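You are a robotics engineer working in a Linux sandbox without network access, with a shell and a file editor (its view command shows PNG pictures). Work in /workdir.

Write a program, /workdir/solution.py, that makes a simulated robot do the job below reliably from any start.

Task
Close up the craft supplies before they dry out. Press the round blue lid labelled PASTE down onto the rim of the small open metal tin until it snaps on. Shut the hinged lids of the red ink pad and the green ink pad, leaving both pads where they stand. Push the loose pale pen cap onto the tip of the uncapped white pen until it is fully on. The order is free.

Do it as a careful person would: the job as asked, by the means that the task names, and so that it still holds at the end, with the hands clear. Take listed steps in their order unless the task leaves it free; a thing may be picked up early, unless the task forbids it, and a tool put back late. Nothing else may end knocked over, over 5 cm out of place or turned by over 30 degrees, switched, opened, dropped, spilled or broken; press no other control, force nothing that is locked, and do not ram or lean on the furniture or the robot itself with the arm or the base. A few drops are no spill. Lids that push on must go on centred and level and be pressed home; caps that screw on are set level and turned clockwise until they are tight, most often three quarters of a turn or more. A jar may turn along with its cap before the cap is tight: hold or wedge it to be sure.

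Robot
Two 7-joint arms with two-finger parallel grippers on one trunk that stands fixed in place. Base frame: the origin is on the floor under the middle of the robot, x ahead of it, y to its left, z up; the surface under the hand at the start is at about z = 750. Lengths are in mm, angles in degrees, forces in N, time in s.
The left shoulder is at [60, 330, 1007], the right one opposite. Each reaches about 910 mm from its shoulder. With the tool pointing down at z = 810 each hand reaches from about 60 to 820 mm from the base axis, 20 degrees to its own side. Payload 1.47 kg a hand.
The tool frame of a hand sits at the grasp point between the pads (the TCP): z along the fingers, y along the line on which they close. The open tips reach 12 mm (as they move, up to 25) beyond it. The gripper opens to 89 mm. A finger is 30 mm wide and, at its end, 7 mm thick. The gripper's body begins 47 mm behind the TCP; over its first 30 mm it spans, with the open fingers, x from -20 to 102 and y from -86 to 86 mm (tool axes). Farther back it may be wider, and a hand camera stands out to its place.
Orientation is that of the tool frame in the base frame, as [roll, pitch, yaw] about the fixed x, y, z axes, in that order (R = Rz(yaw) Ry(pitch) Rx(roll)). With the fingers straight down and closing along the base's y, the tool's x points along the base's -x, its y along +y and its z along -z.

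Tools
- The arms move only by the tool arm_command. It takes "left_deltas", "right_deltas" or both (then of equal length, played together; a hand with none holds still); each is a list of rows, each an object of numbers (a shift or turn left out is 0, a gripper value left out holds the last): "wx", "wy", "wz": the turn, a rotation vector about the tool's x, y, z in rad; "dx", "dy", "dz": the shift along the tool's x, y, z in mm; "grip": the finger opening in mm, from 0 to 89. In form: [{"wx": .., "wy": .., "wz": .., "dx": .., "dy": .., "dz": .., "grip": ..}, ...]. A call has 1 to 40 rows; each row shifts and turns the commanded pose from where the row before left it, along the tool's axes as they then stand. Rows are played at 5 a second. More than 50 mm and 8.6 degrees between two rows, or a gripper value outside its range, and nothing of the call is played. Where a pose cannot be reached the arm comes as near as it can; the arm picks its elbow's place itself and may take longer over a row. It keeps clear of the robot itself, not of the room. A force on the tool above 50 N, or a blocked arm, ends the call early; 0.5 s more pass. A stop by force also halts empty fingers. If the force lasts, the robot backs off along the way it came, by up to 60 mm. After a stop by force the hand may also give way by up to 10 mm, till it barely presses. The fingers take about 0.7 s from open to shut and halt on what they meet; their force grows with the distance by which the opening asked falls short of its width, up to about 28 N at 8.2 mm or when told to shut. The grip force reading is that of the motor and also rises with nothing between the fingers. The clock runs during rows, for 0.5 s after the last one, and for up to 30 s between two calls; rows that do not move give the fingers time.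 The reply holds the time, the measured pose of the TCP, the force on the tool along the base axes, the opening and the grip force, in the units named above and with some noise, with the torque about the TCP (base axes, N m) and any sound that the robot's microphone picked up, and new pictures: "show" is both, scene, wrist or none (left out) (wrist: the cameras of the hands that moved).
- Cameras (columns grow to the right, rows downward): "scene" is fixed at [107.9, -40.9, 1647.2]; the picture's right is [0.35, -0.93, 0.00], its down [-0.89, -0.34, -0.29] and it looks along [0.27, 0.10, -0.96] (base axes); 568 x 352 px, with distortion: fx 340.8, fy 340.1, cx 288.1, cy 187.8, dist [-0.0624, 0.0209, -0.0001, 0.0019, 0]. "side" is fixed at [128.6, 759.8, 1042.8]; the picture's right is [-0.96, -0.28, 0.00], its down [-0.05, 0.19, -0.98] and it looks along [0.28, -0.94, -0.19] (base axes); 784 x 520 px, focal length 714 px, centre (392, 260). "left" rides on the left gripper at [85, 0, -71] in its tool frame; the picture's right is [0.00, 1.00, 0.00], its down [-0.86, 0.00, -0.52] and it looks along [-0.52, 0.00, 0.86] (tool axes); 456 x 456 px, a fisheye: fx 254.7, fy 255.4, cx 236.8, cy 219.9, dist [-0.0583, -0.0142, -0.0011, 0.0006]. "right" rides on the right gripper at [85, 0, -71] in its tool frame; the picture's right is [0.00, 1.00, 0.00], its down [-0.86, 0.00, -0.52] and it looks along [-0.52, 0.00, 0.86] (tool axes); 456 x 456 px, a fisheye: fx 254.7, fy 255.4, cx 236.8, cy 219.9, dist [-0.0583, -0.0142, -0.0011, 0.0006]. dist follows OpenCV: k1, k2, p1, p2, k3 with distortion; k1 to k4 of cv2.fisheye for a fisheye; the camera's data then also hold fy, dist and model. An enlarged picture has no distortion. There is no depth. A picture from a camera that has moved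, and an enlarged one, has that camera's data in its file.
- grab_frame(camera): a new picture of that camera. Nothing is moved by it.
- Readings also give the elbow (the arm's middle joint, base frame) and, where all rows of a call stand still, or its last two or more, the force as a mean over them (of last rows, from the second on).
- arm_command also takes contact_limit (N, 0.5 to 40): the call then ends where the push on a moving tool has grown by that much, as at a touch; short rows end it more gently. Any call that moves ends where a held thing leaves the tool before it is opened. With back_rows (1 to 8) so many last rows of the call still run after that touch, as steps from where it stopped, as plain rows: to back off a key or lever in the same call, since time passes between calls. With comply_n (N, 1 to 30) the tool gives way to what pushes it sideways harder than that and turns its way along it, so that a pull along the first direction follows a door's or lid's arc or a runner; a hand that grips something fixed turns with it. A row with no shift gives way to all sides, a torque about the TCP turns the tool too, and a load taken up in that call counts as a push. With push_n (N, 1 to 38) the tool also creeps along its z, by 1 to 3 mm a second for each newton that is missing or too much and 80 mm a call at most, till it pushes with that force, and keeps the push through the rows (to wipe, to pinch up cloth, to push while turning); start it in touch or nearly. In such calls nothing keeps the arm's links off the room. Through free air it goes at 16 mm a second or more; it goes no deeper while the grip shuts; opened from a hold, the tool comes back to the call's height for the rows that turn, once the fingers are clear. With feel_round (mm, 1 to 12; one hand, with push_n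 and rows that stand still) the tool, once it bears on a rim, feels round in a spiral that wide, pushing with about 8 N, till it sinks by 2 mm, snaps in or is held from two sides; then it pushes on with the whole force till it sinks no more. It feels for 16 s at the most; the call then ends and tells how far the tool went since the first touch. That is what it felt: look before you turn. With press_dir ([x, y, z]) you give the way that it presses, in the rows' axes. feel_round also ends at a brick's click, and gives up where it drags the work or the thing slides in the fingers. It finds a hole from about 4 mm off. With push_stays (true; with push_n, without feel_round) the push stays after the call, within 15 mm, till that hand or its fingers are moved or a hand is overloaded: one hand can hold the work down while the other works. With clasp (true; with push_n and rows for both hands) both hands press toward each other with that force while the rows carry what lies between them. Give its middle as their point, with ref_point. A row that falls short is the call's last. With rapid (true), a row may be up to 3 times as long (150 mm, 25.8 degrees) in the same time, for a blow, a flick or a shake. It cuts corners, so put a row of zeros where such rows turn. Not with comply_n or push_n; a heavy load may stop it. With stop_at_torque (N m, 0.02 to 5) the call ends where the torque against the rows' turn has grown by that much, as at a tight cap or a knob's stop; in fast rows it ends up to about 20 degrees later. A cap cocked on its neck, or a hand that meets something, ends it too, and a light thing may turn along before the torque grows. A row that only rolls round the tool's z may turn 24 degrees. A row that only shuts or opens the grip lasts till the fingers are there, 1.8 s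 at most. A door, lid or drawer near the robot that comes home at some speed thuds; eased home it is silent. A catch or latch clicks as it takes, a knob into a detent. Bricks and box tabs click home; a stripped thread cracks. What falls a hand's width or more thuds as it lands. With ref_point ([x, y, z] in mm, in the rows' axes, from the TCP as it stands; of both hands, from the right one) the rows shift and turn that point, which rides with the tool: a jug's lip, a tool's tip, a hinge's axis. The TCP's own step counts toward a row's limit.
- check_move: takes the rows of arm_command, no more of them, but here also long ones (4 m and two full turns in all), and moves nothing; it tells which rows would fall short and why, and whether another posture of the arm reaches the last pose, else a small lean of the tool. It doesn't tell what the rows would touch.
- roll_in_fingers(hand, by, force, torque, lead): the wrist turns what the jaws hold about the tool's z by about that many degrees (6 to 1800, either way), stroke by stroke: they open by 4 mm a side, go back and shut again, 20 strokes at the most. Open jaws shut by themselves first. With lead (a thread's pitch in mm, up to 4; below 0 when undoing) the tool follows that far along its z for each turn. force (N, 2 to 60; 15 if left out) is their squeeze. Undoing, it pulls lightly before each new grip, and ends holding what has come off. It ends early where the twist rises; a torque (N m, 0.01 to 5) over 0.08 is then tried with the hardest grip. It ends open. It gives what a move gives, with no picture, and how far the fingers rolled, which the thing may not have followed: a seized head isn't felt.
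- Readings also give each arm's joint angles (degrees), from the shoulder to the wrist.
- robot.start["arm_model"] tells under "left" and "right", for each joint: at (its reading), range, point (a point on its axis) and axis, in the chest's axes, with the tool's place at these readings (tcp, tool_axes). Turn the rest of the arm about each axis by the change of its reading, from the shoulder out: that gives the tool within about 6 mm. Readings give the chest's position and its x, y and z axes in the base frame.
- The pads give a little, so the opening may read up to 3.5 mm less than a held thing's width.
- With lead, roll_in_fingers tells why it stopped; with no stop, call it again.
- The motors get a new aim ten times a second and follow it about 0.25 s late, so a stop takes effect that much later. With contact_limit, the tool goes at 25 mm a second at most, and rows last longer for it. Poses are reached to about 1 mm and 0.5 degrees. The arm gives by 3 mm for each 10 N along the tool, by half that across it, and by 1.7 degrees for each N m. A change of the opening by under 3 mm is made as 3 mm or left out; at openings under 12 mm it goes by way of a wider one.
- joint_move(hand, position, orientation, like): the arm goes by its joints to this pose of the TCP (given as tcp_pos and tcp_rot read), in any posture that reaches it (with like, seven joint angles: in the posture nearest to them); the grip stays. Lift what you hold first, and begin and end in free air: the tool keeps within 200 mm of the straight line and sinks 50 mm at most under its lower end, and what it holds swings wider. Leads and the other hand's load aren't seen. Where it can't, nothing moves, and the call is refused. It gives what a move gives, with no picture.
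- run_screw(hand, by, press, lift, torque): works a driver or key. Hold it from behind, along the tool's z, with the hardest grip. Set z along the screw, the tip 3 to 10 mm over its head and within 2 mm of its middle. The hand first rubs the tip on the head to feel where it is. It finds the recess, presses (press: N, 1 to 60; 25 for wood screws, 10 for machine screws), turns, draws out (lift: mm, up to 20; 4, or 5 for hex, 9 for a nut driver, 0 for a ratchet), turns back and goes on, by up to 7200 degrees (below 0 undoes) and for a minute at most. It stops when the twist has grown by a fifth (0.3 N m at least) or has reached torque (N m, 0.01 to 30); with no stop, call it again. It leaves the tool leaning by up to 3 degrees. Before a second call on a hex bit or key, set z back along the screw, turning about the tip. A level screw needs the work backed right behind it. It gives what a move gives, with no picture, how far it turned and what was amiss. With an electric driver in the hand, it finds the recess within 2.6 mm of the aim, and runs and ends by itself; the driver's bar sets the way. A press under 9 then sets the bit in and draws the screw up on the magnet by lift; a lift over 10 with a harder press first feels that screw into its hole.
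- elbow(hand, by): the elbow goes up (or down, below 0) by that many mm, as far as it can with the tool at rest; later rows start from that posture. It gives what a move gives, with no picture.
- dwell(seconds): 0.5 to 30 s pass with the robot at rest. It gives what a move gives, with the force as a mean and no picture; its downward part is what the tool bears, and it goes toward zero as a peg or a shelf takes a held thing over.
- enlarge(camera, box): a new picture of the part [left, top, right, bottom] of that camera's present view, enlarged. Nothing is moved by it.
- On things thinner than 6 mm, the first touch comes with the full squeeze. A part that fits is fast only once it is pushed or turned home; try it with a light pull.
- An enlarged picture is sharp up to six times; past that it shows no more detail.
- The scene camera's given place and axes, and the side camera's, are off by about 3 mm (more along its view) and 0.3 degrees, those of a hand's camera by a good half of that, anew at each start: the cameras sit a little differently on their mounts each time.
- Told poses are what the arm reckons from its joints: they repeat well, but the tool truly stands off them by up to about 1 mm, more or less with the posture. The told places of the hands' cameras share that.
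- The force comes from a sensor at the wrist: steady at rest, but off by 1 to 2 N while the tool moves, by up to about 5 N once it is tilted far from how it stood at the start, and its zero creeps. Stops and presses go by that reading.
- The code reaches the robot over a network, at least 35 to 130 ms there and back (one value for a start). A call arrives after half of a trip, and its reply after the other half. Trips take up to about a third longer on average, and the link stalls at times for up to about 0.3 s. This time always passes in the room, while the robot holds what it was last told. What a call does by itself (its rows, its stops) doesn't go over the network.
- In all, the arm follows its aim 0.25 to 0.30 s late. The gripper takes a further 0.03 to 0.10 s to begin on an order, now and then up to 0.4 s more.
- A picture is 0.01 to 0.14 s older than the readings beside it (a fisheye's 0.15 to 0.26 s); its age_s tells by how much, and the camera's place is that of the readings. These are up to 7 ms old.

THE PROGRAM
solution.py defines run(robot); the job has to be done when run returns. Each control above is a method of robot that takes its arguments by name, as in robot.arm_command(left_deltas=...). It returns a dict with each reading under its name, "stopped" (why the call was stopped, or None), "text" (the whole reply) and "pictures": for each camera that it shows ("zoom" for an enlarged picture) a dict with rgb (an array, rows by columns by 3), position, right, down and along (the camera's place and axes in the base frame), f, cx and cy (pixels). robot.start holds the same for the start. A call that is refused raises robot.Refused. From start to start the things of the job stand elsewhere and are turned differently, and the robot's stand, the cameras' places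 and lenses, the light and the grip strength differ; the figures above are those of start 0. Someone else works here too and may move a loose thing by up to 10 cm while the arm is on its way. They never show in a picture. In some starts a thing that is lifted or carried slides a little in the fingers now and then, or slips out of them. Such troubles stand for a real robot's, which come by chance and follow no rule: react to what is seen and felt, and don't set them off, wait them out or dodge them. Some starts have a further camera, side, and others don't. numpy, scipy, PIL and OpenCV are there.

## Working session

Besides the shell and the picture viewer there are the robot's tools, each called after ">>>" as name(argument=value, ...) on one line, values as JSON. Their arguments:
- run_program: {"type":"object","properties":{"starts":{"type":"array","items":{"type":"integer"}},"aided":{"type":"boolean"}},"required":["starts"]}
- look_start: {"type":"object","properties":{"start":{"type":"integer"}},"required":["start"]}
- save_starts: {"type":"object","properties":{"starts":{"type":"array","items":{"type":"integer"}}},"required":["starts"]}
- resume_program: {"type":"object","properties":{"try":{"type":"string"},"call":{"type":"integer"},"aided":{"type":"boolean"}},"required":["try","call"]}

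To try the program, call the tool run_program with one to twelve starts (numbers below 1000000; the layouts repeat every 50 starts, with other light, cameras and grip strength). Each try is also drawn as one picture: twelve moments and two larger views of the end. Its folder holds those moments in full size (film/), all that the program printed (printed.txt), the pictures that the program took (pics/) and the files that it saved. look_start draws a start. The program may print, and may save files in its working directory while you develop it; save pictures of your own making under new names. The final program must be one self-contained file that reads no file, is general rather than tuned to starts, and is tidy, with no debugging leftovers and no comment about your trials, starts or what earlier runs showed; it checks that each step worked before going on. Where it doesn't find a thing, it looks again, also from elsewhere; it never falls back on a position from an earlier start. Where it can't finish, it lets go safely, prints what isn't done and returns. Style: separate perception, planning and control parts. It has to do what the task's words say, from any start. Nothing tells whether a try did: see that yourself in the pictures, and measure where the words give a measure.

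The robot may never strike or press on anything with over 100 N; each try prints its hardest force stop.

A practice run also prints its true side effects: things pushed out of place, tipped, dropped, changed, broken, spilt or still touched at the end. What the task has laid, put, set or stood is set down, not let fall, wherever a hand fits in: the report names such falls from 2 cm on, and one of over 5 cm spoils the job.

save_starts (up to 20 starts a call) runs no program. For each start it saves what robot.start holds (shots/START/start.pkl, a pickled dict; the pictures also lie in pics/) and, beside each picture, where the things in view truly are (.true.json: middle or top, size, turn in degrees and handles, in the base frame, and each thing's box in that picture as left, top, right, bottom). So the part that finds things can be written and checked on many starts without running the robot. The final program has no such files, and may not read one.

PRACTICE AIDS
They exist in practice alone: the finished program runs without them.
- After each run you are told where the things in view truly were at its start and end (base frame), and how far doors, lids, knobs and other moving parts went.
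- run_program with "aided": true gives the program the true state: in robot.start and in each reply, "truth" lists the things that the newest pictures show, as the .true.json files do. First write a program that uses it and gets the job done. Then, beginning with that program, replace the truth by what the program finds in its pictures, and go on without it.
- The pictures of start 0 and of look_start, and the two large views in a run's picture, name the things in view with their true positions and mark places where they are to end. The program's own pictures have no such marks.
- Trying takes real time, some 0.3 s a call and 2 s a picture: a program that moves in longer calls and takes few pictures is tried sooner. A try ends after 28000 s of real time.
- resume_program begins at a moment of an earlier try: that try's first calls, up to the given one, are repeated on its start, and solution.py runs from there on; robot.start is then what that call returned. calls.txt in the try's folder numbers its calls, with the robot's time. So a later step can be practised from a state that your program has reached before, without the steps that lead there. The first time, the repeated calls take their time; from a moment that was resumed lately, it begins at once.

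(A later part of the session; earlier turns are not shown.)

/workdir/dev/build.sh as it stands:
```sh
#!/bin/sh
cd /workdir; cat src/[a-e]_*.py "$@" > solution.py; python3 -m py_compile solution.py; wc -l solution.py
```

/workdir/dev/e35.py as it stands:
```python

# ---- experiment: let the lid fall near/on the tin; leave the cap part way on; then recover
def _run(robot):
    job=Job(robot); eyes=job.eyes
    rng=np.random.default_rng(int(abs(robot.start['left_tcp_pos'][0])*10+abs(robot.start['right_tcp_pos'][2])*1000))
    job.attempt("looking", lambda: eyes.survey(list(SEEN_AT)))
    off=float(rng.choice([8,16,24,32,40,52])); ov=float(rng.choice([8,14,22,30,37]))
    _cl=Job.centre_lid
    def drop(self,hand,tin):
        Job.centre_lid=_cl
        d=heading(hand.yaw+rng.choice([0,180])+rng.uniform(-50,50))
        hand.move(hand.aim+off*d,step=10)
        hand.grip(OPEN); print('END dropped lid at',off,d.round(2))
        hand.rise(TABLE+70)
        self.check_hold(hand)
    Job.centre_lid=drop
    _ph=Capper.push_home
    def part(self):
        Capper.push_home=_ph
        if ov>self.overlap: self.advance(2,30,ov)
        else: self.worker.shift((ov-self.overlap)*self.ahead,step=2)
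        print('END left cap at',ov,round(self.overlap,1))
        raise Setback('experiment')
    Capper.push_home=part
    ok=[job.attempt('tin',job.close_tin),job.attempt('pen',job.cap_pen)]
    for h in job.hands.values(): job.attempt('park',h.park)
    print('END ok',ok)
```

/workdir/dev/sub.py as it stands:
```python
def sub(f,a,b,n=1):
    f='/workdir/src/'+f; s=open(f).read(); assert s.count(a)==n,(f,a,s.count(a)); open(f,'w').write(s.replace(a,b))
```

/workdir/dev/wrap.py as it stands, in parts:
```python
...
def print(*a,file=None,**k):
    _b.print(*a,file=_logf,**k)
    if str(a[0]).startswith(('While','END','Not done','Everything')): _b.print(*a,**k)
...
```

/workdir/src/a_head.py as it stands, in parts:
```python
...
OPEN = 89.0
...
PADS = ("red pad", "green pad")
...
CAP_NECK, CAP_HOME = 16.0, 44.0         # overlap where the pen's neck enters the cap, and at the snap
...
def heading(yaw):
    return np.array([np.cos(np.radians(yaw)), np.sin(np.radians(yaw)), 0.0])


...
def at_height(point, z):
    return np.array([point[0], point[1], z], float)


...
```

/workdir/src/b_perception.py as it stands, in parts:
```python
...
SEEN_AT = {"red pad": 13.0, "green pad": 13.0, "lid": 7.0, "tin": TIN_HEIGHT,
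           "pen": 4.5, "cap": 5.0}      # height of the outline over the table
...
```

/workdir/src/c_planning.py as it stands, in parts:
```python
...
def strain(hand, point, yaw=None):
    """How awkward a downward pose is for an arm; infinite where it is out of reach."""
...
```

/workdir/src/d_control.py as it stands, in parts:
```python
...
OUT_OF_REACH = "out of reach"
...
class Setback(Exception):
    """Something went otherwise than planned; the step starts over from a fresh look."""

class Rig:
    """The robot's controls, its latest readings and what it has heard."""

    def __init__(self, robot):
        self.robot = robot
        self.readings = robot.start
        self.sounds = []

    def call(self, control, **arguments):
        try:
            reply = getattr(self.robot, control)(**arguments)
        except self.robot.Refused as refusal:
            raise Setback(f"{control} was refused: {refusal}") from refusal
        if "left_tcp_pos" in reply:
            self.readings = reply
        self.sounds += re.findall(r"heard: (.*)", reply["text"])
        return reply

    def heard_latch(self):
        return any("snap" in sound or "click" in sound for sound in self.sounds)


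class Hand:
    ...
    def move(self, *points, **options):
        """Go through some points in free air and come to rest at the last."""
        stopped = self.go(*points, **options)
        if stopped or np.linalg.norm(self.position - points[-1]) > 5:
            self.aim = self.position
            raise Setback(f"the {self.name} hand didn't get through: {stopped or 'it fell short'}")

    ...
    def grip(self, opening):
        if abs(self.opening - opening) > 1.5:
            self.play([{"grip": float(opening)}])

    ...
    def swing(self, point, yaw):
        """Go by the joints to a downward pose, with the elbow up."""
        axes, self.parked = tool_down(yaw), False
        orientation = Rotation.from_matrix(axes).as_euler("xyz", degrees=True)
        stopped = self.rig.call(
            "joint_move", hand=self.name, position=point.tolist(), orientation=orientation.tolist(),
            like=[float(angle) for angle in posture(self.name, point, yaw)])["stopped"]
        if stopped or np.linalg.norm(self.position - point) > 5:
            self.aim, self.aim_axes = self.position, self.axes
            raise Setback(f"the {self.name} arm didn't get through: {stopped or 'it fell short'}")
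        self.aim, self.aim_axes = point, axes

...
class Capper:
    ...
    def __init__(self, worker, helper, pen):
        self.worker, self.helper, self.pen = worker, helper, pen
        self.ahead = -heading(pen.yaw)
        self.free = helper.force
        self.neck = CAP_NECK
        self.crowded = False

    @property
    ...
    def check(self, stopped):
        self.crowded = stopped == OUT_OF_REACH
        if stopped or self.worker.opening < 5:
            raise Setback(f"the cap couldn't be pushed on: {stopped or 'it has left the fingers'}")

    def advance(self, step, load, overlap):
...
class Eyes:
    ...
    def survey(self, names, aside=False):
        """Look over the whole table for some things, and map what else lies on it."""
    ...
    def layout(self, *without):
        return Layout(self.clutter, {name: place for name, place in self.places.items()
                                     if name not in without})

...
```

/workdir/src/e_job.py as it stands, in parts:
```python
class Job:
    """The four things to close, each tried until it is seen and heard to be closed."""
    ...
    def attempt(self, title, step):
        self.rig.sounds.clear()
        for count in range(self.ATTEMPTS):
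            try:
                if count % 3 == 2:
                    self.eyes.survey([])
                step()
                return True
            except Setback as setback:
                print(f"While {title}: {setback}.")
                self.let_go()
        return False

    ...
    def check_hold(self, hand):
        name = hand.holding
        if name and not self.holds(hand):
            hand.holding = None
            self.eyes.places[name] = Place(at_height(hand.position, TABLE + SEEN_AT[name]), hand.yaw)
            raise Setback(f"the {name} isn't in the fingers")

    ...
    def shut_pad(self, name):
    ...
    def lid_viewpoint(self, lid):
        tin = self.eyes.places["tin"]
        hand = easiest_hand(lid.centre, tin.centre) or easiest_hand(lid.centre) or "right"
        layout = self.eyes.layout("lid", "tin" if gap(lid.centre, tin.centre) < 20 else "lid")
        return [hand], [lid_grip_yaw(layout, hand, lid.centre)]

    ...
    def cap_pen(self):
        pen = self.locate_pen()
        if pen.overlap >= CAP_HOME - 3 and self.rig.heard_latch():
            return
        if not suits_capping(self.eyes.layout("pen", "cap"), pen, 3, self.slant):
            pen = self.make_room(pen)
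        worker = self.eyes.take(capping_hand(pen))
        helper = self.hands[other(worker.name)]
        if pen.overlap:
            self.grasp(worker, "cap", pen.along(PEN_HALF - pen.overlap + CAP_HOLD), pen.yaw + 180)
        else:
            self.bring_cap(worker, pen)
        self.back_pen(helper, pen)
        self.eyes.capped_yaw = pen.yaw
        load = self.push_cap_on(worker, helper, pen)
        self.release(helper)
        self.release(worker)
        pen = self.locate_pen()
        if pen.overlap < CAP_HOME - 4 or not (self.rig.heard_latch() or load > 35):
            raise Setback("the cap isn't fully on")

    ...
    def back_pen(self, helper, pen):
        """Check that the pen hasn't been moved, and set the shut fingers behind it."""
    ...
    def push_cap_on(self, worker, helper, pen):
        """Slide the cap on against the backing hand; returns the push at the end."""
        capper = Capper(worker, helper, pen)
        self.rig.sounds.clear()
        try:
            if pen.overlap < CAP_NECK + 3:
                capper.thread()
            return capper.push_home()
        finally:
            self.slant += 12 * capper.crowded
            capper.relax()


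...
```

```bash
cd /workdir && grep -E '^#(9[0-9]|1[01][0-9]) ' runs/031_start18/log.txt | grep -E ' L |swing' | cut -c1-200; sed -n '/^#148/,$p' runs/031_start18/log.txt | grep -E ' L |swing|AIMOFF' | cut -c1-200 | head -20; grep -E '^ *134|^ *133' runs/031_start18/calls.txt | cut -c1-400; echo; grep -h 'swing<travel<back_pen' runs/0[23]*/log.txt | awk '{print $3,$5,$6,$8,$13,$14,$15,$16,$17,$18,$19,$20}' | sort | head -70
```

```text
#90 159s L grip<close_tin                     [451.6, 237.0, 825.8] y100.1 F[0.1, -0.1, 0.1] w0.0 
#91 161s L touch_down<close_tin               [452.3, 237.0, 807.2] y100.1 F[0.1, 0.2, -0.1] w0.0 
#92 163s L touch_down<close_tin               [452.0, 237.0, 800.7] y100.1 F[0.2, -0.1, 0.3] w0.0 CONTACT
#93 164s L touch_down<close_tin               [452.2, 236.9, 800.6] y100.1 F[0.2, -0.3, 2.3] w0.0 
#94 165s L press<close_tin                    [452.5, 236.8, 800.4] y100.1 F[-1.5, 0.1, 7.1] w0.0 
#95 166s L press<close_tin                    [452.5, 236.7, 800.3] y100.1 F[-1.3, 0.4, 8.8] w0.0 
#96 167s L press<close_tin                    [452.4, 236.7, 800.2] y100.1 F[-1.4, 0.5, 12.1] w0.0 
#97 168s L press<close_tin                    [452.6, 236.7, 800.3] y100.1 F[-2.4, 0.7, 14.6] w0.0 
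#98 170s L press<close_tin                    [452.5, 236.7, 800.3] y100.1 F[-1.6, 0.7, 15.7] w0.0 
#99 171s L press<close_tin                    [452.1, 237.0, 798.9] y100.1 F[-1.5, 0.8, 17.7] w0.0 heard: snap
#100 172s L press<close_tin                    [452.1, 237.1, 798.9] y100.1 F[-2.0, -1.0, 19.3] w0.0 
#101 174s L press<close_tin                    [452.2, 237.1, 810.7] y100.1 F[0.1, 0.1, -0.2] w0.0 
#102 175s L rise<travel<look<locate            [451.5, 237.1, 859.7] y100.1 F[0.1, -0.2, -0.2] w0.0 
#103 177s L travel<look<locate<close_tin       [449.3, 252.6, 875.4] y100.1 F[0.2, 0.0, -0.1] w0.0 
#104 178s L grip<look<locate<close_tin         [449.4, 252.5, 875.4] y100.1 F[0.4, -0.2, -0.1] w88.7 
#106 180s L lift_clear<travel<look<locate      [449.2, 252.6, 929.8] y100.1 F[0.1, 0.0, 0.0] w88.7 
#107 183s L swing<travel<look<locate           [457.8, -44.7, 929.9] y-12.2 F[0.1, 0.0, 0.2] w88.7 q[40, 16, 3, 102, -1, 61, -148] 
#108 184s L travel<look<locate<locate_pen      [457.4, -43.9, 898.6] y-12.2 F[0.1, 0.0, 0.1] w88.7 
#110 187s L lift_clear<travel<park<take        [457.0, -45.5, 930.3] y-12.2 F[0.3, 0.2, 0.0] w88.7 
#111 191s L swing<travel<park<take             [380.0, 400.5, 959.5] y-159.7 F[0.1, 0.1, 0.2] w88.7 q[-12, -28, -1, 144, 0, 63, 8] 
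#112 193s R swing<travel<look<locate           [430.3, -39.1, 930.1] y168.5 F[-0.2, 0.3, -0.1] w88.7 q[30, 3, 8, 120, 0, 57, 50] 
#116 199s R swing<travel<look<locate           [367.8, -194.2, 930.4] y90.0 F[0.2, -0.3, -0.1] w88.7 q[22, -24, 2, 146, 1, 57, 113] 
#159 270s L swing<travel<back_pen<cap_pen      [339.3, -21.6, 929.0] y-11.4 F[0.0, 0.0, 0.0] w88.7 q[53, -2, -1, 125, 0, 56, -140] oF[-0.4, 0.1, 0.3] 
#160 271s L travel<back_pen<cap_pen            [338.6, -20.9, 900.0] y-11.3 F[0.4, -0.1, 0.1] w88.7 oF[-0.4, 0.1, 0.2] 
#162 273s L grip<back_pen<cap_pen              [338.7, -20.9, 900.2] y-11.3 F[0.0, -0.2, 0.2] w0.0 oF[-0.4, 0.2, 0.0] 
#163 275s L back_pen<cap_pen                   [355.3, -24.7, 812.0] y-11.3 F[0.2, 0.0, 0.4] w0.0 oF[-0.2, 0.0, 0.3] 
#164 277s L touch_down<back_pen<cap_pen        [356.3, -25.1, 780.8] y-11.3 F[-0.1, 0.0, 0.5] w0.0 oF[-0.1, -0.1, 0.0] 
#165 279s L touch_down<back_pen<cap_pen        [356.0, -24.1, 774.3] y-11.3 F[0.1, -0.1, 0.3] w0.0 oF[-0.2, 0.0, 0.1] CONTACT
#166 280s L touch_down<back_pen<cap_pen        [356.2, -24.8, 774.3] y-11.3 F[0.5, 1.2, 2.7] w0.0 oF[-0.2, -0.1, 0.0] 
#167 282s L back_pen<cap_pen                   [363.7, -26.4, 775.2] y-11.3 F[0.2, 0.0, 0.0] w0.0 oF[-0.3, 0.0, 0.3] 
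#192 315s L relax<push_cap_on<cap_pen          [353.5, -24.9, 775.6] y-11.5 F[0.4, 0.0, 0.0] w0.0 oF[0.1, -0.3, 0.4] 
#193 316s L rise<release<cap_pen               [353.5, -24.6, 820.1] y-11.5 F[0.2, -0.1, 0.0] w0.0 oF[0.0, 0.0, 0.4] 
#196 320s L rise<lift_clear<travel<park        [353.2, -24.8, 849.7] y-11.5 F[0.1, 0.0, 0.2] w0.0 
#197 322s L lift_clear<travel<park<take        [276.9, -10.0, 930.5] y-11.5 F[-0.2, 0.1, -0.1] w0.0 
#198 325s L swing<travel<park<take             [379.9, 400.1, 959.4] y-160.0 F[0.1, 0.1, 0.4] w0.0 q[-11, -27, -1, 144, 0, 64, 8] 
   AIMOFF [-1.4  0.2 -0.6] 0.4
#204 334s R swing<travel<park                  [379.6, -400.7, 960.1] y159.9 F[-0.4, 0.0, 0.2] w88.4 q[-12, -28, 0, 144, 0, 63, 8] 
133 228.8 s arm_command
134 230.1 s arm_command

L [272.6, 40.5, y-19.7 q[56, -19, -2, 142, -1, 56, -145] oF[0.1,
L [289.4, 28.6, y-11.2 q[52, -15, 1, 139, 0, 56, -139] oF[-0.9,
L [289.8, 29.8, y-11.7 q[50, -15, 2, 139, 1, 56, -140] oF[0.2,
L [289.9, 29.4, y-11.6 q[52, -15, 1, 139, 0, 56, -139] oF[0.2,
L [290.0, 29.6, y-11.7 q[51, -15, 2, 139, 0, 56, -139] oF[0.4,
L [290.1, 29.1, y-11.2 q[49, -15, 3, 139, 1, 56, -140] oF[0.7,
L [290.2, 30.0, y-11.9 q[49, -15, 3, 139, 1, 56, -140] oF[0.4,
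L [295.8, 67.9, y-39.1 q[50, -20, -2, 144, -1, 57, -170] oF[0.1,
L [312.6, -17.6, y-18.6 q[45, -5, 9, 129, 1, 56, -145] oF[-0.2,
L [313.4, -5.9, y-18.9 q[45, -7, 7, 131, 1, 56, -147] oF[-0.2,
L [313.6, -7.0, y-18.7 q[46, -7, 7, 130, 1, 56, -146] oF[-0.1,
L [321.3, -19.8, y-18.9 q[44, -4, 9, 128, 1, 56, -146] oF[-0.3,
L [322.4, 43.6, y-19.5 q[44, -13, 3, 137, 1, 56, -152] oF[-0.1,
L [323.3, 42.5, y-19.0 q[50, -13, -3, 137, -1, 56, -150] oF[0.1,
L [323.7, 42.8, y-19.1 q[51, -13, -3, 137, -1, 56, -151] oF[0.1,
L [323.8, 43.4, y-19.4 q[44, -13, 4, 137, 1, 56, -153] oF[0.1,
L [337.4, 51.5, y-36.6 q[43, -12, 2, 136, 1, 56, -172] oF[0.3,
L [337.9, 78.8, y-11.6 q[41, -16, 1, 139, 0, 56, -150] oF[-0.5,
L [338.3, 25.6, y-11.2 q[44, -8, 4, 133, 1, 56, -144] oF[1.0,
L [338.8, 78.8, y-11.3 q[41, -16, 1, 140, 0, 56, -149] oF[-0.6,
L [338.9, -21.8, y-10.8 q[43, -2, 9, 125, 0, 56, -139] oF[0.0,
L [339.3, -21.6, y-11.4 q[53, -2, -1, 125, 0, 56, -140] oF[-0.4,
L [339.3, 28.6, y-11.2 q[43, -9, 4, 133, 1, 56, -145] oF[-0.5,
L [339.5, -21.8, y-11.3 q[40, -1, 11, 125, 0, 57, -140] oF[-0.5,
L [339.7, 28.5, y-11.4 q[44, -9, 4, 133, 1, 56, -145] oF[0.3,
L [339.8, -20.9, y-11.8 q[40, -2, 11, 125, 0, 56, -141] oF[-0.3,
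L [339.8, 28.3, y-11.6 q[44, -8, 3, 132, 0, 56, -145] oF[-0.1,
L [339.8, 28.4, y-11.5 q[43, -8, 4, 132, 1, 56, -145] oF[-0.1,
L [339.8, 28.7, y-11.6 q[45, -8, 2, 132, 0, 56, -145] oF[0.2,
L [339.9, 27.3, y-11.4 q[43, -8, 4, 132, 1, 56, -145] oF[-0.3,
L [339.9, 28.5, y-11.4 q[44, -8, 3, 132, 0, 56, -145] oF[-0.5,
L [339.9, 30.5, y-11.9 q[46, -9, 1, 133, 0, 56, -145] oF[-0.4,
L [340.0, -18.8, y-11.5 q[44, -2, 8, 125, 0, 56, -140] oF[0.1,
L [340.0, 26.8, y-10.5 q[44, -8, 3, 132, 0, 56, -143] oF[0.3,
L [340.0, 28.1, y-11.5 q[43, -8, 4, 132, 1, 56, -145] oF[0.0,
L [340.5, 26.9, y-10.9 q[44, -8, 3, 132, 1, 56, -144] oF[-0.1,
L [340.5, 28.0, y-11.3 q[44, -8, 3, 132, 1, 56, -145] oF[0.1,
L [341.1, 28.4, y-11.6 q[43, -8, 4, 132, 1, 56, -145] oF[-0.1,
L [358.9, 72.1, y-52.2 q[38, -12, 3, 136, 0, 56, 168] oF[-1.3,
L [373.9, 109.9, y-51.9 q[31, -14, 4, 138, 1, 56, 162] oF[-0.4,
L [389.2, 78.7, y-11.3 q[34, -8, 4, 132, 0, 56, -154] oF[0.0,
L [389.4, 29.1, y-11.5 q[33, -2, 9, 126, 0, 56, -149] oF[-0.3,
L [389.4, 77.8, y-11.2 q[35, -8, 2, 132, 0, 56, -154] oF[-1.0,
L [390.3, 80.6, y-11.3 q[34, -8, 3, 132, 0, 56, -155] oF[-0.1,
L [391.1, 78.8, y-11.4 q[35, -8, 2, 132, 0, 56, -154] oF[0.6,
L [399.9, 39.5, y-20.4 q[33, -2, 8, 125, 0, 57, -160] oF[0.8,
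L [401.0, 57.8, y-28.1 q[33, -4, 5, 128, 0, 56, -170] oF[-0.4,
L [407.1, 62.8, y-47.5 q[31, -3, 7, 127, 0, 57, 170] oF[0.3,
L [431.3, 86.2, y-66.0 q[27, -2, 6, 126, 0, 56, 147] oF[1.2,
L [465.4, 142.2, y-83.9 q[19, -2, 6, 126, 0, 56, 121] oF[0.2,
L [476.1, 142.0, y-64.8 q[22, 0, 2, 123, 0, 57, 139] oF[-0.7,
R [241.7, -87.1, y24.8 q[55, -31, -2, 152, -1, 59, -151] oF[-0.1,
```

```bash
cd /workdir && python3 - <<'E'
exec(open('/workdir/dev/sub.py').read())
D='d_control.py'
sub(D,'''class Rig:
''','''class NoWay(Setback):
    """An arm can't take a pose: it is too far, or the other arm is in the way."""


def cut_short(what, stopped):
    """The setback for a move that ended early."""
    return (NoWay if stopped == OUT_OF_REACH else Setback)(f"{what}: {stopped}")


class Rig:
''')
sub(D,'raise Setback(f"{control} was refused: {refusal}") from refusal','raise NoWay(str(refusal)) from refusal')
sub(D,'''raise Setback(f"the {self.name} hand didn't get through: {stopped or 'it fell short'}")''','''raise cut_short(f"the {self.name} hand didn't get through", stopped or OUT_OF_REACH)''')
sub(D,'''raise Setback(f"the {self.name} arm didn't get through: {stopped or 'it fell short'}")''','''raise cut_short(f"the {self.name} arm didn't get through", stopped or OUT_OF_REACH)''')
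sub(D,'''        self.neck = CAP_NECK
        self.crowded = False
''','''        self.neck = CAP_NECK
''')
sub(D,'''        self.crowded = stopped == OUT_OF_REACH
        if stopped or self.worker.opening < 5:
            raise Setback(f"the cap couldn't be pushed on: {stopped or 'it has left the fingers'}")
''','''        if stopped or self.worker.opening < 5:
            raise cut_short("the cap couldn't be pushed on", stopped or "it has left the fingers")
''')
J='e_job.py'
sub(J,'''        self.back_pen(helper, pen)
        self.eyes.capped_yaw = pen.yaw
        load = self.push_cap_on(worker, helper, pen)
''','''        try:
            self.back_pen(helper, pen)
            load = self.push_cap_on(worker, helper, pen)
        except NoWay:
            self.slant += 12
            raise
''')
sub(J,'''        self.rig.sounds.clear()
        try:
            if pen.overlap < CAP_NECK + 3:''','''        self.rig.sounds.clear()
        self.eyes.capped_yaw = pen.yaw
        try:
            if pen.overlap < CAP_NECK + 3:''')
sub(J,'''            self.slant += 12 * capper.crowded
''','')
E
cat > dev/e36.py <<'E'

# ---- experiment: tin elsewhere once the lid is in hand; lid falls on the near side; a refusal
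def _run(robot):
    job=Job(robot); eyes=job.eyes
    rng=np.random.default_rng(int(abs(robot.start['left_tcp_pos'][0])*10+abs(robot.start['right_tcp_pos'][2])*1000))
    job.attempt("looking", lambda: eyes.survey(list(SEEN_AT)))
    ok=[job.attempt(n, lambda: job.shut_pad(n)) for n in PADS]
    global lid_carry_yaw
    _ly=lid_carry_yaw; _pl=Job.put_lid_on
    def moved(self,lid):
        global lid_carry_yaw
        Job.put_lid_on=_pl
        tin=eyes.places['tin']; (name,),_=self.lid_viewpoint(lid)
        y=_ly(eyes.layout('lid','tin'),name,at_height(lid.centre,771),tin,(102,2))+180
        y=min((y,y+90,y-90),key=lambda y: strain(name,at_height(tin.centre,795),y)+strain(name,at_height(lid.centre,795),y)+strain(name,at_height(tin.centre-80*heading(y),795),y))
        eyes.places['tin']=replace(tin,centre=tin.centre-rng.uniform(60,90)*heading(y))
        def once(*a):
            global lid_carry_yaw
            lid_carry_yaw=_ly; return y
        lid_carry_yaw=once
        print('END belief',tin.centre.round(),'->',eyes.places['tin'].centre.round())
        return _pl(self,lid)
    Job.put_lid_on=moved
    offs=[float(o) for o in rng.choice([12,18,26,34,45,58],2,replace=False)]
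    _cl=Job.centre_lid
    def drop(self,hand,tin):
        off=offs.pop()
        if not offs: Job.centre_lid=_cl
        hand.move(hand.aim+off*heading(hand.yaw),step=10)
        hand.grip(OPEN); print('END dropped lid at',off)
        self.check_hold(hand)
    Job.centre_lid=drop
    _bp=Job.back_pen
    def refuse(self,*a):
        Job.back_pen=_bp; raise NoWay('experiment')
    Job.back_pen=refuse
    ok+=[job.attempt('tin',job.close_tin),job.attempt('pen',job.cap_pen)]
    for h in job.hands.values(): job.attempt('park',h.park)
    print('END ok',ok)
E
dev/build.sh dev/wrap.py dev/e36.py
```

```text
1611 solution.py
```

>>> run_program(starts=[55,63,72,79,66], aided=true)

```text
start 55: the program ran to its end; ended at 1061 s after 684 calls; force stops 0; side effects: paste tipped; paste on the floor; paste was pushed out of place; picture: runs/032_start55/film.png
truly, at the start (base frame, mm): paste tin middle [252.0, 144.0, 761.0], turned -153.0 degrees; lid of the red ink pad middle [429.0, 200.0, 789.0], turned to 95.0 degrees (shut 0.0, open 125.0); lid of the green ink pad middle [428.0, -240.0, 789.0], turned to 95.0 degrees (shut 0.0, open 125.0); white pen middle [396.0, 8.0, 754.0], turned -102.0 degrees; buy gifts sticker middle [567.0, -213.0, 753.0], its own corners [[566.0, -200.0, 753.0], [555.0, -229.0, 753.0], [568.0, -225.0, 753.0], [580.0, -196.0, 753.0]], 100% lying open; bake cookies sticker middle [604.0, -189.0, 753.0], its own corners [[604.0, -174.0, 753.0], [590.0, -209.0, 753.0], [604.0, -203.0, 753.0], [618.0, -168.0, 753.0]], 100% lying open; robin sticker middle [615.0, -241.0, 753.0], its own corners [[603.0, -231.0, 753.0], [604.0, -258.0, 753.0], [624.0, -255.0, 753.0], [625.0, -227.0, 753.0]], 100% lying open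; sticker palette board middle [624.0, -221.0, 751.0], turned -117.0 degrees; holly sticker middle [636.0, -200.0, 753.0], its own corners [[627.0, -193.0, 753.0], [631.0, -216.0, 753.0], [640.0, -215.0, 753.0], [646.0, -187.0, 753.0]], 100% lying open; scrap of backing paper middle [535.0, -285.0, 751.0], its own corners [[515.0, -269.0, 752.0], [523.0, -308.0, 752.0], [555.0, -301.0, 751.0], [546.0, -262.0, 751.0]], 100% lying open; fir tree sticker middle [653.0, -261.0, 753.0], its own corners [[640.0, -247.0, 753.0], [639.0, -266.0, 753.0], [666.0, -273.0, 753.0], [666.0, -256.0, 753.0]], 100% lying open; wrap presents sticker middle [675.0, -220.0, 753.0], its own corners [[665.0, -208.0, 753.0], [663.0, -229.0, 753.0], [684.0, -231.0, 753.0], [686.0, -210.0, 753.0]], 100% lying open; scrap of backing paper middle [560.0, -330.0, 751.0], its own corners [[544.0, -305.0, 752.0], [531.0, -323.0, 752.0], [576.0, -355.0, 753.0], [589.0, -337.0, 753.0]], 100% lying open; green ink pad middle [390.0, -240.0, 756.0], turned -90.0 degrees; red ink pad middle [390.0, 200.0, 756.0], turned -90.0 degrees; paste tin lid middle [420.0, -70.0, 754.0], turned -90.0 degrees
truly, at the end (base frame, mm): paste tin middle [1125.0, -467.0, 30.0], turned -158.0 degrees; lid of the red ink pad middle [388.0, 200.0, 765.0], turned to -0.0 degrees (shut 0.0, open 125.0); lid of the green ink pad middle [388.0, -240.0, 765.0], turned to -0.0 degrees (shut 0.0, open 125.0); white pen middle [372.0, 15.0, 755.0], turned -55.0 degrees; green ink pad middle [388.0, -240.0, 756.0], turned -91.0 degrees; scrap of backing paper middle [560.0, -330.0, 751.0], its own corners [[544.0, -305.0, 752.0], [531.0, -323.0, 752.0], [576.0, -355.0, 753.0], [589.0, -337.0, 753.0]], 100% lying open; scrap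 of backing paper middle [535.0, -285.0, 751.0], its own corners [[515.0, -269.0, 752.0], [523.0, -308.0, 752.0], [555.0, -301.0, 751.0], [546.0, -262.0, 751.0]], 100% lying open; red ink pad middle [388.0, 200.0, 756.0], turned -90.0 degrees; cover of the dark sticker book middle [609.0, 397.0, 760.0], turned to -0.0 degrees (shut 0.0, open 183.0); dark sticker book middle [609.0, 396.0, 755.0], turned -57.0 degrees; orange flower sticker middle [577.0, 244.0, 771.0], its own corners [[564.0, 252.0, 771.0], [562.0, 239.0, 771.0], [588.0, 235.0, 771.0], [586.0, 254.0, 771.0]], 100% lying open; olive sprig sticker middle [613.0, 259.0, 772.0], its own corners [[605.0, 273.0, 772.0], [603.0, 244.0, 772.0], [620.0, 248.0, 772.0], [624.0, 273.0, 772.0]], 100% lying open; buy gifts sticker middle [567.0, -213.0, 753.0], its own corners [[566.0, -200.0, 753.0], [555.0, -229.0, 753.0], [568.0, -225.0, 753.0], [580.0, -196.0, 753.0]], 100% lying open; leaf sticker middle [580.0, 201.0, 771.0], its own corners [[573.0, 214.0, 771.0], [573.0, 197.0, 770.0], [587.0, 187.0, 771.0], [586.0, 204.0, 771.0]], 100% lying open; amber flower sticker middle [640.0, 286.0, 773.0], its own corners [[630.0, 296.0, 773.0], [630.0, 276.0, 772.0], [650.0, 276.0, 773.0], [655.0, 290.0, 773.0]], 100% lying open; red gift tag middle [570.0, 600.0, 751.0], turned -82.0 degrees
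truly, parts that move: lid of the red ink pad turns from 0 (shut) to 125 (open) degrees: 95 at the start, -0 to 95 on the way, -0 at the end; lid of the green ink pad turns from 0 (shut) to 125 (open) degrees: 95 at the start, -0 to 95 on the way, -0 at the end; cover of the dark sticker book turns from 0 (shut) to 183 (open) degrees: -0 at the start, -0 to -0 on the way, -0 at the end
END belief [252. 144. 772.] -> [299.  88. 772.]
While tin: the tin isn't where it was.
END dropped lid at 45.0
While tin: the lid isn't in the fingers.
END dropped lid at 34.0
While tin: the lid isn't in the fingers.
While tin: the lid has slid in the fingers.
While tin: the tin isn't where it was.
While tin: the tin wasn't found.
While tin: the tin wasn't found.
While tin: the tin wasn't found.
While tin: the tin wasn't found.
While tin: the tin wasn't found.
While tin: the tin wasn't found.
While tin: the tin wasn't found.
While pen: experiment.
END ok [True, True, False, True]
END real 1126s calls 684

start 63: the program ran to its end; ended at 760 s after 519 calls; force stops 0; side effects: none; picture: runs/032_start63/film.png
truly, at the start (base frame, mm): paste tin middle [269.0, 2.0, 761.0], turned 146.0 degrees; lid of the red ink pad middle [429.0, 150.0, 789.0], turned to 95.0 degrees (shut 0.0, open 125.0); lid of the green ink pad middle [429.0, -290.0, 789.0], turned to 95.0 degrees (shut 0.0, open 125.0); white pen middle [396.0, -42.0, 754.0], turned -102.0 degrees; leaf sticker middle [580.0, 151.0, 771.0], its own corners [[573.0, 165.0, 771.0], [573.0, 147.0, 770.0], [587.0, 137.0, 771.0], [586.0, 154.0, 771.0]], 100% lying open; orange flower sticker middle [577.0, 194.0, 771.0], its own corners [[564.0, 202.0, 771.0], [562.0, 189.0, 771.0], [588.0, 186.0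, 771.0], [586.0, 204.0, 771.0]], 100% lying open; pink flower sticker middle [599.0, 125.0, 771.0], its own corners [[591.0, 138.0, 771.0], [587.0, 118.0, 770.0], [607.0, 113.0, 771.0], [610.0, 133.0, 771.0]], 100% lying open; red ink pad middle [390.0, 150.0, 756.0], turned -90.0 degrees; amber flower sticker middle [608.0, 167.0, 771.0], its own corners [[598.0, 179.0, 771.0], [596.0, 158.0, 771.0], [622.0, 161.0, 772.0], [619.0, 176.0, 772.0]], 100% lying open; olive sprig sticker middle [613.0, 209.0, 772.0], its own corners [[605.0, 223.0, 772.0], [603.0, 194.0, 772.0], [620.0, 198.0, 772.0], [624.0, 223.0, 772.0]], 100% lying open; leaf sticker middle [638.0, 140.0, 772.0], its own corners [[632.0, 149.0, 772.0], [631.0, 126.0, 771.0], [643.0, 132.0, 772.0], [644.0, 154.0, 772.0]], 100% lying open; flower sticker book middle [634.0, 184.0, 761.0], turned -59.0 degrees; green elastic of the sticker book middle [641.0, 102.0, 755.0], its own corners [[615.0, 93.0, 751.0], [618.0, 80.0, 751.0], [634.0, 88.0, 752.0], [678.0, 133.0, 759.0]], 61% lying open; mint flower sticker middle [664.0, 162.0, 772.0], its own corners [[658.0, 174.0, 772.0], [656.0, 151.0, 772.0], [674.0, 153.0, 772.0], [673.0, 171.0, 773.0]], 100% lying open; amber flower sticker middle [640.0, 236.0, 773.0], its own corners [[630.0, 246.0, 773.0], [630.0, 226.0, 772.0], [650.0, 226.0, 773.0], [655.0, 240.0, 773.0]], 100% lying open; leaf sticker middle [658.0, 206.0, 773.0], its own corners [[646.0, 215.0, 773.0], [649.0, 203.0, 773.0], [670.0, 196.0, 773.0], [668.0, 210.0, 773.0]], 100% lying open
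truly, at the end (base frame, mm): paste tin middle [234.0, -22.0, 761.0], turned 154.0 degrees; lid of the red ink pad middle [389.0, 150.0, 765.0], turned to -0.0 degrees (shut 0.0, open 125.0); lid of the green ink pad middle [389.0, -290.0, 765.0], turned to -0.0 degrees (shut 0.0, open 125.0); white pen middle [391.0, -52.0, 755.0], turned 54.0 degrees; green ink pad middle [389.0, -290.0, 756.0], turned -90.0 degrees; scrap of backing paper middle [535.0, -335.0, 751.0], its own corners [[515.0, -319.0, 752.0], [524.0, -358.0, 752.0], [555.0, -351.0, 751.0], [546.0, -312.0, 751.0]], 100% lying open; scrap of backing paper middle [560.0, -380.0, 751.0], its own corners [[544.0, -355.0, 752.0], [531.0, -373.0, 752.0], [576.0, -405.0, 753.0], [589.0, -387.0, 753.0]], 100% lying open; cover of the dark sticker book middle [608.0, 347.0, 760.0], turned to -0.0 degrees (shut 0.0, open 183.0); buy gifts sticker middle [567.0, -262.0, 753.0], its own corners [[566.0, -250.0, 753.0], [555.0, -279.0, 753.0], [568.0, -275.0, 753.0], [580.0, -245.0, 753.0]], 100% lying open; dark sticker book middle [609.0, 346.0, 755.0], turned -57.0 degrees; red gift tag middle [570.0, 550.0, 751.0], turned -82.0 degrees; red ink pad middle [389.0, 150.0, 756.0], turned -90.0 degrees; robin sticker middle [615.0, -291.0, 753.0], its own corners [[603.0, -281.0, 753.0], [604.0, -308.0, 753.0], [625.0, -305.0, 753.0], [625.0, -277.0, 753.0]], 100% lying open; orange flower sticker middle [577.0, 194.0, 771.0], its own corners [[564.0, 202.0, 771.0], [562.0, 189.0, 771.0], [588.0, 186.0, 771.0], [586.0, 204.0, 771.0]], 100% lying open; bake cookies sticker middle [604.0, -238.0, 753.0], its own corners [[604.0, -224.0, 753.0], [590.0, -259.0, 753.0], [604.0, -253.0, 753.0], [618.0, -218.0, 753.0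]], 100% lying open; sticker palette board middle [624.0, -271.0, 751.0], turned -117.0 degrees
truly, parts that move: lid of the red ink pad turns from 0 (shut) to 125 (open) degrees: 95 at the start, -0 to 95 on the way, -0 at the end; lid of the green ink pad turns from 0 (shut) to 125 (open) degrees: 95 at the start, -0 to 95 on the way, -0 at the end; cover of the dark sticker book turns from 0 (shut) to 183 (open) degrees: -0 at the start, -0 to -0 on the way, -0 at the end
END belief [269.   2. 772.] -> [329.  12. 772.]
While tin: the lid isn't in the fingers.
While tin: the tin isn't where it was.
END dropped lid at 18.0
While tin: the lid isn't in the fingers.
While tin: the lid isn't in the fingers.
END dropped lid at 12.0
While tin: the lid isn't in the fingers.
While tin: the lid doesn't sit on the tin.
While tin: the lid doesn't sit on the tin.
While tin: the lid doesn't sit on the tin.
While tin: the lid doesn't sit on the tin.
While tin: the lid doesn't sit on the tin.
While tin: the lid doesn't sit on the tin.
While tin: the lid doesn't sit on the tin.
While pen: experiment.
END ok [True, True, False, True]
END real 892s calls 519

start 72: the program ran to its end; ended at 1077 s after 679 calls; force stops 0; side effects: paste was pushed out of place; picture: runs/032_start72/film.png
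truly, at the start (base frame, mm): paste tin middle [624.0, -3.0, 761.0], turned -138.0 degrees; lid of the red ink pad middle [479.0, 250.0, 789.0], turned to 95.0 degrees (shut 0.0, open 125.0); lid of the green ink pad middle [479.0, -190.0, 789.0], turned to 95.0 degrees (shut 0.0, open 125.0); white pen middle [446.0, 58.0, 754.0], turned -102.0 degrees; red ink pad middle [440.0, 250.0, 756.0], turned -90.0 degrees; green ink pad middle [440.0, -190.0, 756.0], turned -90.0 degrees; leaf sticker middle [630.0, 251.0, 771.0], its own corners [[623.0, 265.0, 771.0], [623.0, 247.0, 770.0], [637.0, 237.0, 771.0], [636.0, 254.0, 771.0]], 100% lying open; orange flower sticker middle [627.0, 294.0, 771.0], its own corners [[614.0, 302.0, 771.0], [612.0, 289.0, 771.0], [638.0, 286.0, 771.0], [636.0, 304.0, 771.0]], 100% lying open; pink flower sticker middle [649.0, 225.0, 771.0], its own corners [[641.0, 238.0, 771.0], [637.0, 218.0, 770.0], [657.0, 213.0, 771.0], [660.0, 233.0, 771.0]], 100% lying open; scrap of backing paper middle [585.0, -235.0, 751.0], its own corners [[565.0, -219.0, 752.0], [574.0, -258.0, 752.0], [605.0, -251.0, 751.0], [596.0, -212.0, 751.0]], 100% lying open; amber flower sticker middle [658.0, 267.0, 771.0], its own corners [[648.0, 279.0, 771.0], [646.0, 258.0, 771.0], [672.0, 261.0, 772.0], [669.0, 276.0, 772.0]], 100% lying open; olive sprig sticker middle [663.0, 309.0, 772.0], its own corners [[655.0, 323.0, 772.0], [653.0, 294.0, 772.0], [670.0, 298.0, 772.0], [674.0, 323.0, 772.0]], 100% lying open; scrap of backing paper middle [610.0, -280.0, 751.0], its own corners [[594.0, -255.0, 752.0], [581.0, -273.0, 752.0], [626.0, -305.0, 753.0], [639.0, -287.0, 753.0]], 100% lying open; leaf sticker middle [688.0, 240.0, 772.0], its own corners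 [[682.0, 249.0, 772.0], [681.0, 226.0, 771.0], [693.0, 232.0, 772.0], [694.0, 254.0, 772.0]], 100% lying open; buy gifts sticker middle [617.0, -162.0, 753.0], its own corners [[616.0, -150.0, 753.0], [605.0, -179.0, 753.0], [618.0, -175.0, 753.0], [630.0, -145.0, 753.0]], 100% lying open; flower sticker book middle [684.0, 284.0, 761.0], turned -59.0 degrees
truly, at the end (base frame, mm): paste tin middle [719.0, -10.0, 761.0], turned -106.0 degrees; lid of the red ink pad middle [440.0, 250.0, 765.0], turned to -0.0 degrees (shut 0.0, open 125.0); lid of the green ink pad middle [440.0, -200.0, 765.0], turned to -0.0 degrees (shut 0.0, open 125.0); white pen middle [419.0, 70.0, 755.0], turned 47.0 degrees; red ink pad middle [440.0, 250.0, 756.0], turned -90.0 degrees; green ink pad middle [440.0, -200.0, 756.0], turned -89.0 degrees; orange flower sticker middle [627.0, 294.0, 771.0], its own corners [[614.0, 302.0, 771.0], [612.0, 289.0, 771.0], [638.0, 286.0, 771.0], [636.0, 304.0, 771.0]], 100% lying open; scrap of backing paper middle [610.0, -280.0, 751.0], its own corners [[594.0, -255.0, 752.0], [581.0, -273.0, 752.0], [626.0, -305.0, 753.0], [639.0, -287.0, 753.0]], 100% lying open; scrap of backing paper middle [585.0, -235.0, 751.0], its own corners [[565.0, -219.0, 752.0], [574.0, -258.0, 752.0], [605.0, -251.0, 751.0], [596.0, -212.0, 751.0]], 100% lying open; cover of the dark sticker book middle [658.0, 447.0, 760.0], turned to -0.0 degrees (shut 0.0, open 183.0); leaf sticker middle [630.0, 251.0, 771.0], its own corners [[623.0, 265.0, 771.0], [623.0, 247.0, 770.0], [637.0, 237.0, 771.0], [636.0, 254.0, 771.0]], 100% lying open; dark sticker book middle [659.0, 446.0, 755.0], turned -57.0 degrees; olive sprig sticker middle [663.0, 309.0, 772.0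], its own corners [[655.0, 323.0, 772.0], [653.0, 294.0, 772.0], [670.0, 298.0, 772.0], [674.0, 323.0, 772.0]], 100% lying open; amber flower sticker middle [658.0, 267.0, 771.0], its own corners [[648.0, 279.0, 771.0], [646.0, 258.0, 771.0], [672.0, 261.0, 772.0], [669.0, 276.0, 772.0]], 100% lying open; amber flower sticker middle [690.0, 336.0, 773.0], its own corners [[680.0, 346.0, 773.0], [680.0, 326.0, 772.0], [700.0, 326.0, 773.0], [705.0, 340.0, 773.0]], 100% lying open; pink flower sticker middle [649.0, 225.0, 771.0], its own corners [[641.0, 238.0, 771.0], [637.0, 218.0, 770.0], [657.0, 213.0, 771.0], [660.0, 233.0, 771.0]], 100% lying open
truly, parts that move: lid of the red ink pad turns from 0 (shut) to 125 (open) degrees: 95 at the start, -0 to 95 on the way, -0 at the end; lid of the green ink pad turns from 0 (shut) to 125 (open) degrees: 95 at the start, -0 to 95 on the way, -0 at the end; cover of the dark sticker book turns from 0 (shut) to 183 (open) degrees: -0 at the start, -0 to -0 on the way, -0 at the end
END belief [624.  -3. 772.] -> [653. -84. 772.]
While tin: the tin isn't where it was.
END dropped lid at 34.0
While tin: the lid isn't in the fingers.
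While tin: the lid isn't in the fingers.
While tin: the lid isn't in the fingers.
While tin: the tin isn't where it was.
While tin: the tin wasn't found.
While tin: the tin wasn't found.
While tin: the tin wasn't found.
While tin: the tin wasn't found.
While tin: the tin wasn't found.
While tin: the tin wasn't found.
While tin: the tin wasn't found.
While pen: experiment.
END ok [True, True, False, True]
END real 1162s calls 679

start 79: the program ran to its end; ended at 502 s after 349 calls; force stops 0; side effects: none; picture: runs/032_start79/film.png
truly, at the start (base frame, mm): paste tin middle [472.0, 53.0, 761.0], turned -12.0 degrees; lid of the red ink pad middle [479.0, 150.0, 789.0], turned to 95.0 degrees (shut 0.0, open 125.0); lid of the green ink pad middle [478.0, -290.0, 789.0], turned to 95.0 degrees (shut 0.0, open 125.0); white pen middle [446.0, -43.0, 754.0], turned -102.0 degrees; green ink pad middle [440.0, -290.0, 756.0], turned -90.0 degrees; scrap of backing paper middle [585.0, -335.0, 751.0], its own corners [[565.0, -319.0, 752.0], [573.0, -358.0, 752.0], [605.0, -351.0, 751.0], [596.0, -312.0, 751.0]], 100% lying open; scrap of backing paper middle [610.0, -380.0, 751.0], its own corners [[594.0, -355.0, 752.0], [581.0, -373.0, 752.0], [626.0, -405.0, 753.0], [638.0, -387.0, 753.0]], 100% lying open; buy gifts sticker middle [617.0, -263.0, 753.0], its own corners [[616.0, -250.0, 753.0], [605.0, -279.0, 753.0], [618.0, -275.0, 753.0], [630.0, -246.0, 753.0]], 100% lying open; white pen cap middle [371.0, -195.0, 755.0], turned -180.0 degrees; robin sticker middle [665.0, -291.0, 753.0], its own corners [[653.0, -281.0, 753.0], [654.0, -308.0, 753.0], [674.0, -305.0, 753.0], [675.0, -277.0, 753.0]], 100% lying open; bake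 cookies sticker middle [654.0, -239.0, 753.0], its own corners [[654.0, -224.0, 753.0], [640.0, -259.0, 753.0], [654.0, -253.0, 753.0], [668.0, -218.0, 753.0]], 100% lying open; sticker palette board middle [674.0, -271.0, 751.0], turned -117.0 degrees; paste tin lid middle [470.0, -120.0, 754.0], turned -90.0 degrees; fir tree sticker middle [703.0, -311.0, 753.0], its own corners [[690.0, -297.0, 753.0], [689.0, -316.0, 753.0], [716.0, -323.0, 753.0], [716.0, -306.0, 753.0]], 100% lying open; holly sticker middle [686.0, -250.0, 753.0], its own corners [[677.0, -243.0, 753.0], [681.0, -267.0, 753.0], [690.0, -265.0, 753.0], [696.0, -237.0, 753.0]], 100% lying open; red ink pad middle [440.0, 150.0, 756.0], turned -90.0 degrees
truly, at the end (base frame, mm): paste tin middle [498.0, 52.0, 761.0], turned -10.0 degrees; lid of the red ink pad middle [439.0, 150.0, 765.0], turned to -0.0 degrees (shut 0.0, open 125.0); lid of the green ink pad middle [440.0, -290.0, 765.0], turned to -0.0 degrees (shut 0.0, open 125.0); white pen middle [430.0, -51.0, 755.0], turned 53.0 degrees; green ink pad middle [440.0, -290.0, 756.0], turned -90.0 degrees; scrap of backing paper middle [585.0, -335.0, 751.0], its own corners [[565.0, -319.0, 752.0], [573.0, -358.0, 752.0], [605.0, -351.0, 751.0], [596.0, -312.0, 751.0]], 100% lying open; scrap of backing paper middle [610.0, -380.0, 751.0], its own corners [[594.0, -355.0, 752.0], [581.0, -373.0, 752.0], [626.0, -405.0, 753.0], [638.0, -387.0, 753.0]], 100% lying open; red ink pad middle [439.0, 150.0, 756.0], turned -90.0 degrees; buy gifts sticker middle [617.0, -263.0, 753.0], its own corners [[616.0, -250.0, 753.0], [605.0, -279.0, 753.0], [618.0, -275.0, 753.0], [630.0, -246.0, 753.0]], 100% lying open; cover of the dark sticker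 book middle [659.0, 347.0, 760.0], turned to -0.0 degrees (shut 0.0, open 183.0); dark sticker book middle [659.0, 346.0, 755.0], turned -57.0 degrees; red gift tag middle [620.0, 550.0, 751.0], turned -82.0 degrees; robin sticker middle [665.0, -291.0, 753.0], its own corners [[653.0, -281.0, 753.0], [654.0, -308.0, 753.0], [674.0, -305.0, 753.0], [675.0, -277.0, 753.0]], 100% lying open; orange flower sticker middle [627.0, 194.0, 771.0], its own corners [[614.0, 202.0, 771.0], [612.0, 189.0, 771.0], [638.0, 185.0, 771.0], [636.0, 204.0, 771.0]], 100% lying open; bake cookies sticker middle [654.0, -239.0, 753.0], its own corners [[654.0, -224.0, 753.0], [640.0, -259.0, 753.0], [654.0, -253.0, 753.0], [668.0, -218.0, 753.0]], 100% lying open; sticker palette board middle [674.0, -271.0, 751.0], turned -117.0 degrees
truly, parts that move: lid of the red ink pad turns from 0 (shut) to 125 (open) degrees: 95 at the start, -0 to 95 on the way, -0 at the end; lid of the green ink pad turns from 0 (shut) to 125 (open) degrees: 95 at the start, -0 to 95 on the way, -0 at the end; cover of the dark sticker book turns from 0 (shut) to 183 (open) degrees: -0 at the start, -0 to -0 on the way, -0 at the end
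END belief [472.  53. 772.] -> [550.  82. 772.]
While tin: the tin isn't where it was.
END dropped lid at 58.0
While tin: the lid isn't in the fingers.
END dropped lid at 12.0
While tin: the lid isn't in the fingers.
While tin: the lid has slid in the fingers.
While pen: experiment.
END ok [True, True, True, True]
END real 592s calls 349

start 66: the program ran to its end; ended at 608 s after 390 calls; force stops 0; side effects: paste was pushed out of place; picture: runs/032_start66/film.png
truly, at the start (base frame, mm): paste tin middle [425.0, 91.0, 761.0], turned -92.0 degrees; lid of the red ink pad middle [479.0, 200.0, 789.0], turned to 95.0 degrees (shut 0.0, open 125.0); lid of the green ink pad middle [478.0, -240.0, 789.0], turned to 95.0 degrees (shut 0.0, open 125.0); white pen middle [446.0, 7.0, 754.0], turned -102.0 degrees; green ink pad middle [440.0, -240.0, 756.0], turned -90.0 degrees; scrap of backing paper middle [585.0, -285.0, 751.0], its own corners [[565.0, -269.0, 752.0], [573.0, -308.0, 752.0], [605.0, -301.0, 751.0], [596.0, -262.0, 751.0]], 100% lying open; buy gifts sticker middle [617.0, -213.0, 753.0], its own corners [[616.0, -200.0, 753.0], [605.0, -229.0, 753.0], [618.0, -225.0, 753.0], [630.0, -196.0, 753.0]], 100% lying open; bake cookies sticker middle [654.0, -189.0, 753.0], its own corners [[654.0, -174.0, 753.0], [640.0, -209.0, 753.0], [654.0, -203.0, 753.0], [668.0, -168.0, 753.0]], 100% lying open; scrap of backing paper middle [610.0, -330.0, 751.0], its own corners [[594.0, -305.0, 752.0], [581.0, -323.0, 752.0], [626.0, -355.0, 753.0], [639.0, -337.0, 753.0]], 100% lying open; robin sticker middle [665.0, -241.0, 753.0], its own corners [[653.0, -231.0, 753.0], [654.0, -258.0, 753.0], [674.0, -255.0, 753.0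], [675.0, -227.0, 753.0]], 100% lying open; paste tin lid middle [470.0, -70.0, 754.0], turned -90.0 degrees; sticker palette board middle [674.0, -221.0, 751.0], turned -117.0 degrees; white pen cap middle [371.0, -145.0, 755.0], turned -180.0 degrees; holly sticker middle [686.0, -200.0, 753.0], its own corners [[677.0, -193.0, 753.0], [681.0, -217.0, 753.0], [690.0, -215.0, 753.0], [696.0, -187.0, 753.0]], 100% lying open; red ink pad middle [440.0, 200.0, 756.0], turned -90.0 degrees; fir tree sticker middle [703.0, -261.0, 753.0], its own corners [[690.0, -247.0, 753.0], [689.0, -266.0, 753.0], [716.0, -273.0, 753.0], [716.0, -256.0, 753.0]], 100% lying open
truly, at the end (base frame, mm): paste tin middle [513.0, 80.0, 761.0], turned -86.0 degrees; lid of the red ink pad middle [439.0, 200.0, 765.0], turned to -0.0 degrees (shut 0.0, open 125.0); lid of the green ink pad middle [439.0, -241.0, 765.0], turned to -0.0 degrees (shut 0.0, open 125.0); white pen middle [430.0, -1.0, 755.0], turned 52.0 degrees; green ink pad middle [439.0, -241.0, 756.0], turned -90.0 degrees; red ink pad middle [439.0, 200.0, 756.0], turned -90.0 degrees; scrap of backing paper middle [585.0, -285.0, 751.0], its own corners [[565.0, -269.0, 752.0], [573.0, -308.0, 752.0], [605.0, -301.0, 751.0], [596.0, -262.0, 751.0]], 100% lying open; scrap of backing paper middle [610.0, -330.0, 751.0], its own corners [[594.0, -305.0, 752.0], [581.0, -323.0, 752.0], [626.0, -355.0, 753.0], [639.0, -337.0, 753.0]], 100% lying open; cover of the dark sticker book middle [659.0, 397.0, 760.0], turned to -0.0 degrees (shut 0.0, open 183.0); dark sticker book middle [659.0, 396.0, 755.0], turned -57.0 degrees; orange flower sticker middle [627.0, 244.0, 771.0], its own corners [[614.0, 252.0, 771.0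], [612.0, 239.0, 771.0], [638.0, 235.0, 771.0], [636.0, 254.0, 771.0]], 100% lying open; buy gifts sticker middle [617.0, -213.0, 753.0], its own corners [[616.0, -200.0, 753.0], [605.0, -229.0, 753.0], [618.0, -225.0, 753.0], [630.0, -196.0, 753.0]], 100% lying open; olive sprig sticker middle [663.0, 259.0, 772.0], its own corners [[655.0, 273.0, 772.0], [653.0, 244.0, 772.0], [670.0, 248.0, 772.0], [674.0, 273.0, 772.0]], 100% lying open; leaf sticker middle [630.0, 201.0, 771.0], its own corners [[623.0, 214.0, 771.0], [623.0, 197.0, 770.0], [637.0, 187.0, 771.0], [636.0, 204.0, 771.0]], 100% lying open; red gift tag middle [620.0, 600.0, 751.0], turned -82.0 degrees; amber flower sticker middle [690.0, 286.0, 773.0], its own corners [[680.0, 296.0, 773.0], [680.0, 276.0, 772.0], [700.0, 276.0, 773.0], [705.0, 290.0, 773.0]], 100% lying open
truly, parts that move: lid of the red ink pad turns from 0 (shut) to 125 (open) degrees: 95 at the start, -0 to 95 on the way, -0 at the end; lid of the green ink pad turns from 0 (shut) to 125 (open) degrees: 95 at the start, -0 to 95 on the way, -0 at the end; cover of the dark sticker book turns from 0 (shut) to 183 (open) degrees: -0 at the start, -0 to -0 on the way, -0 at the end
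END belief [425.  91. 772.] -> [473.  51. 772.]
While tin: the tin isn't where it was.
END dropped lid at 45.0
While tin: the lid isn't in the fingers.
END dropped lid at 18.0
While tin: the lid isn't in the fingers.
While tin: the lid has slid in the fingers.
While tin: the tin isn't where it was.
While pen: experiment.
END ok [True, True, True, True]
END real 713s calls 390
```

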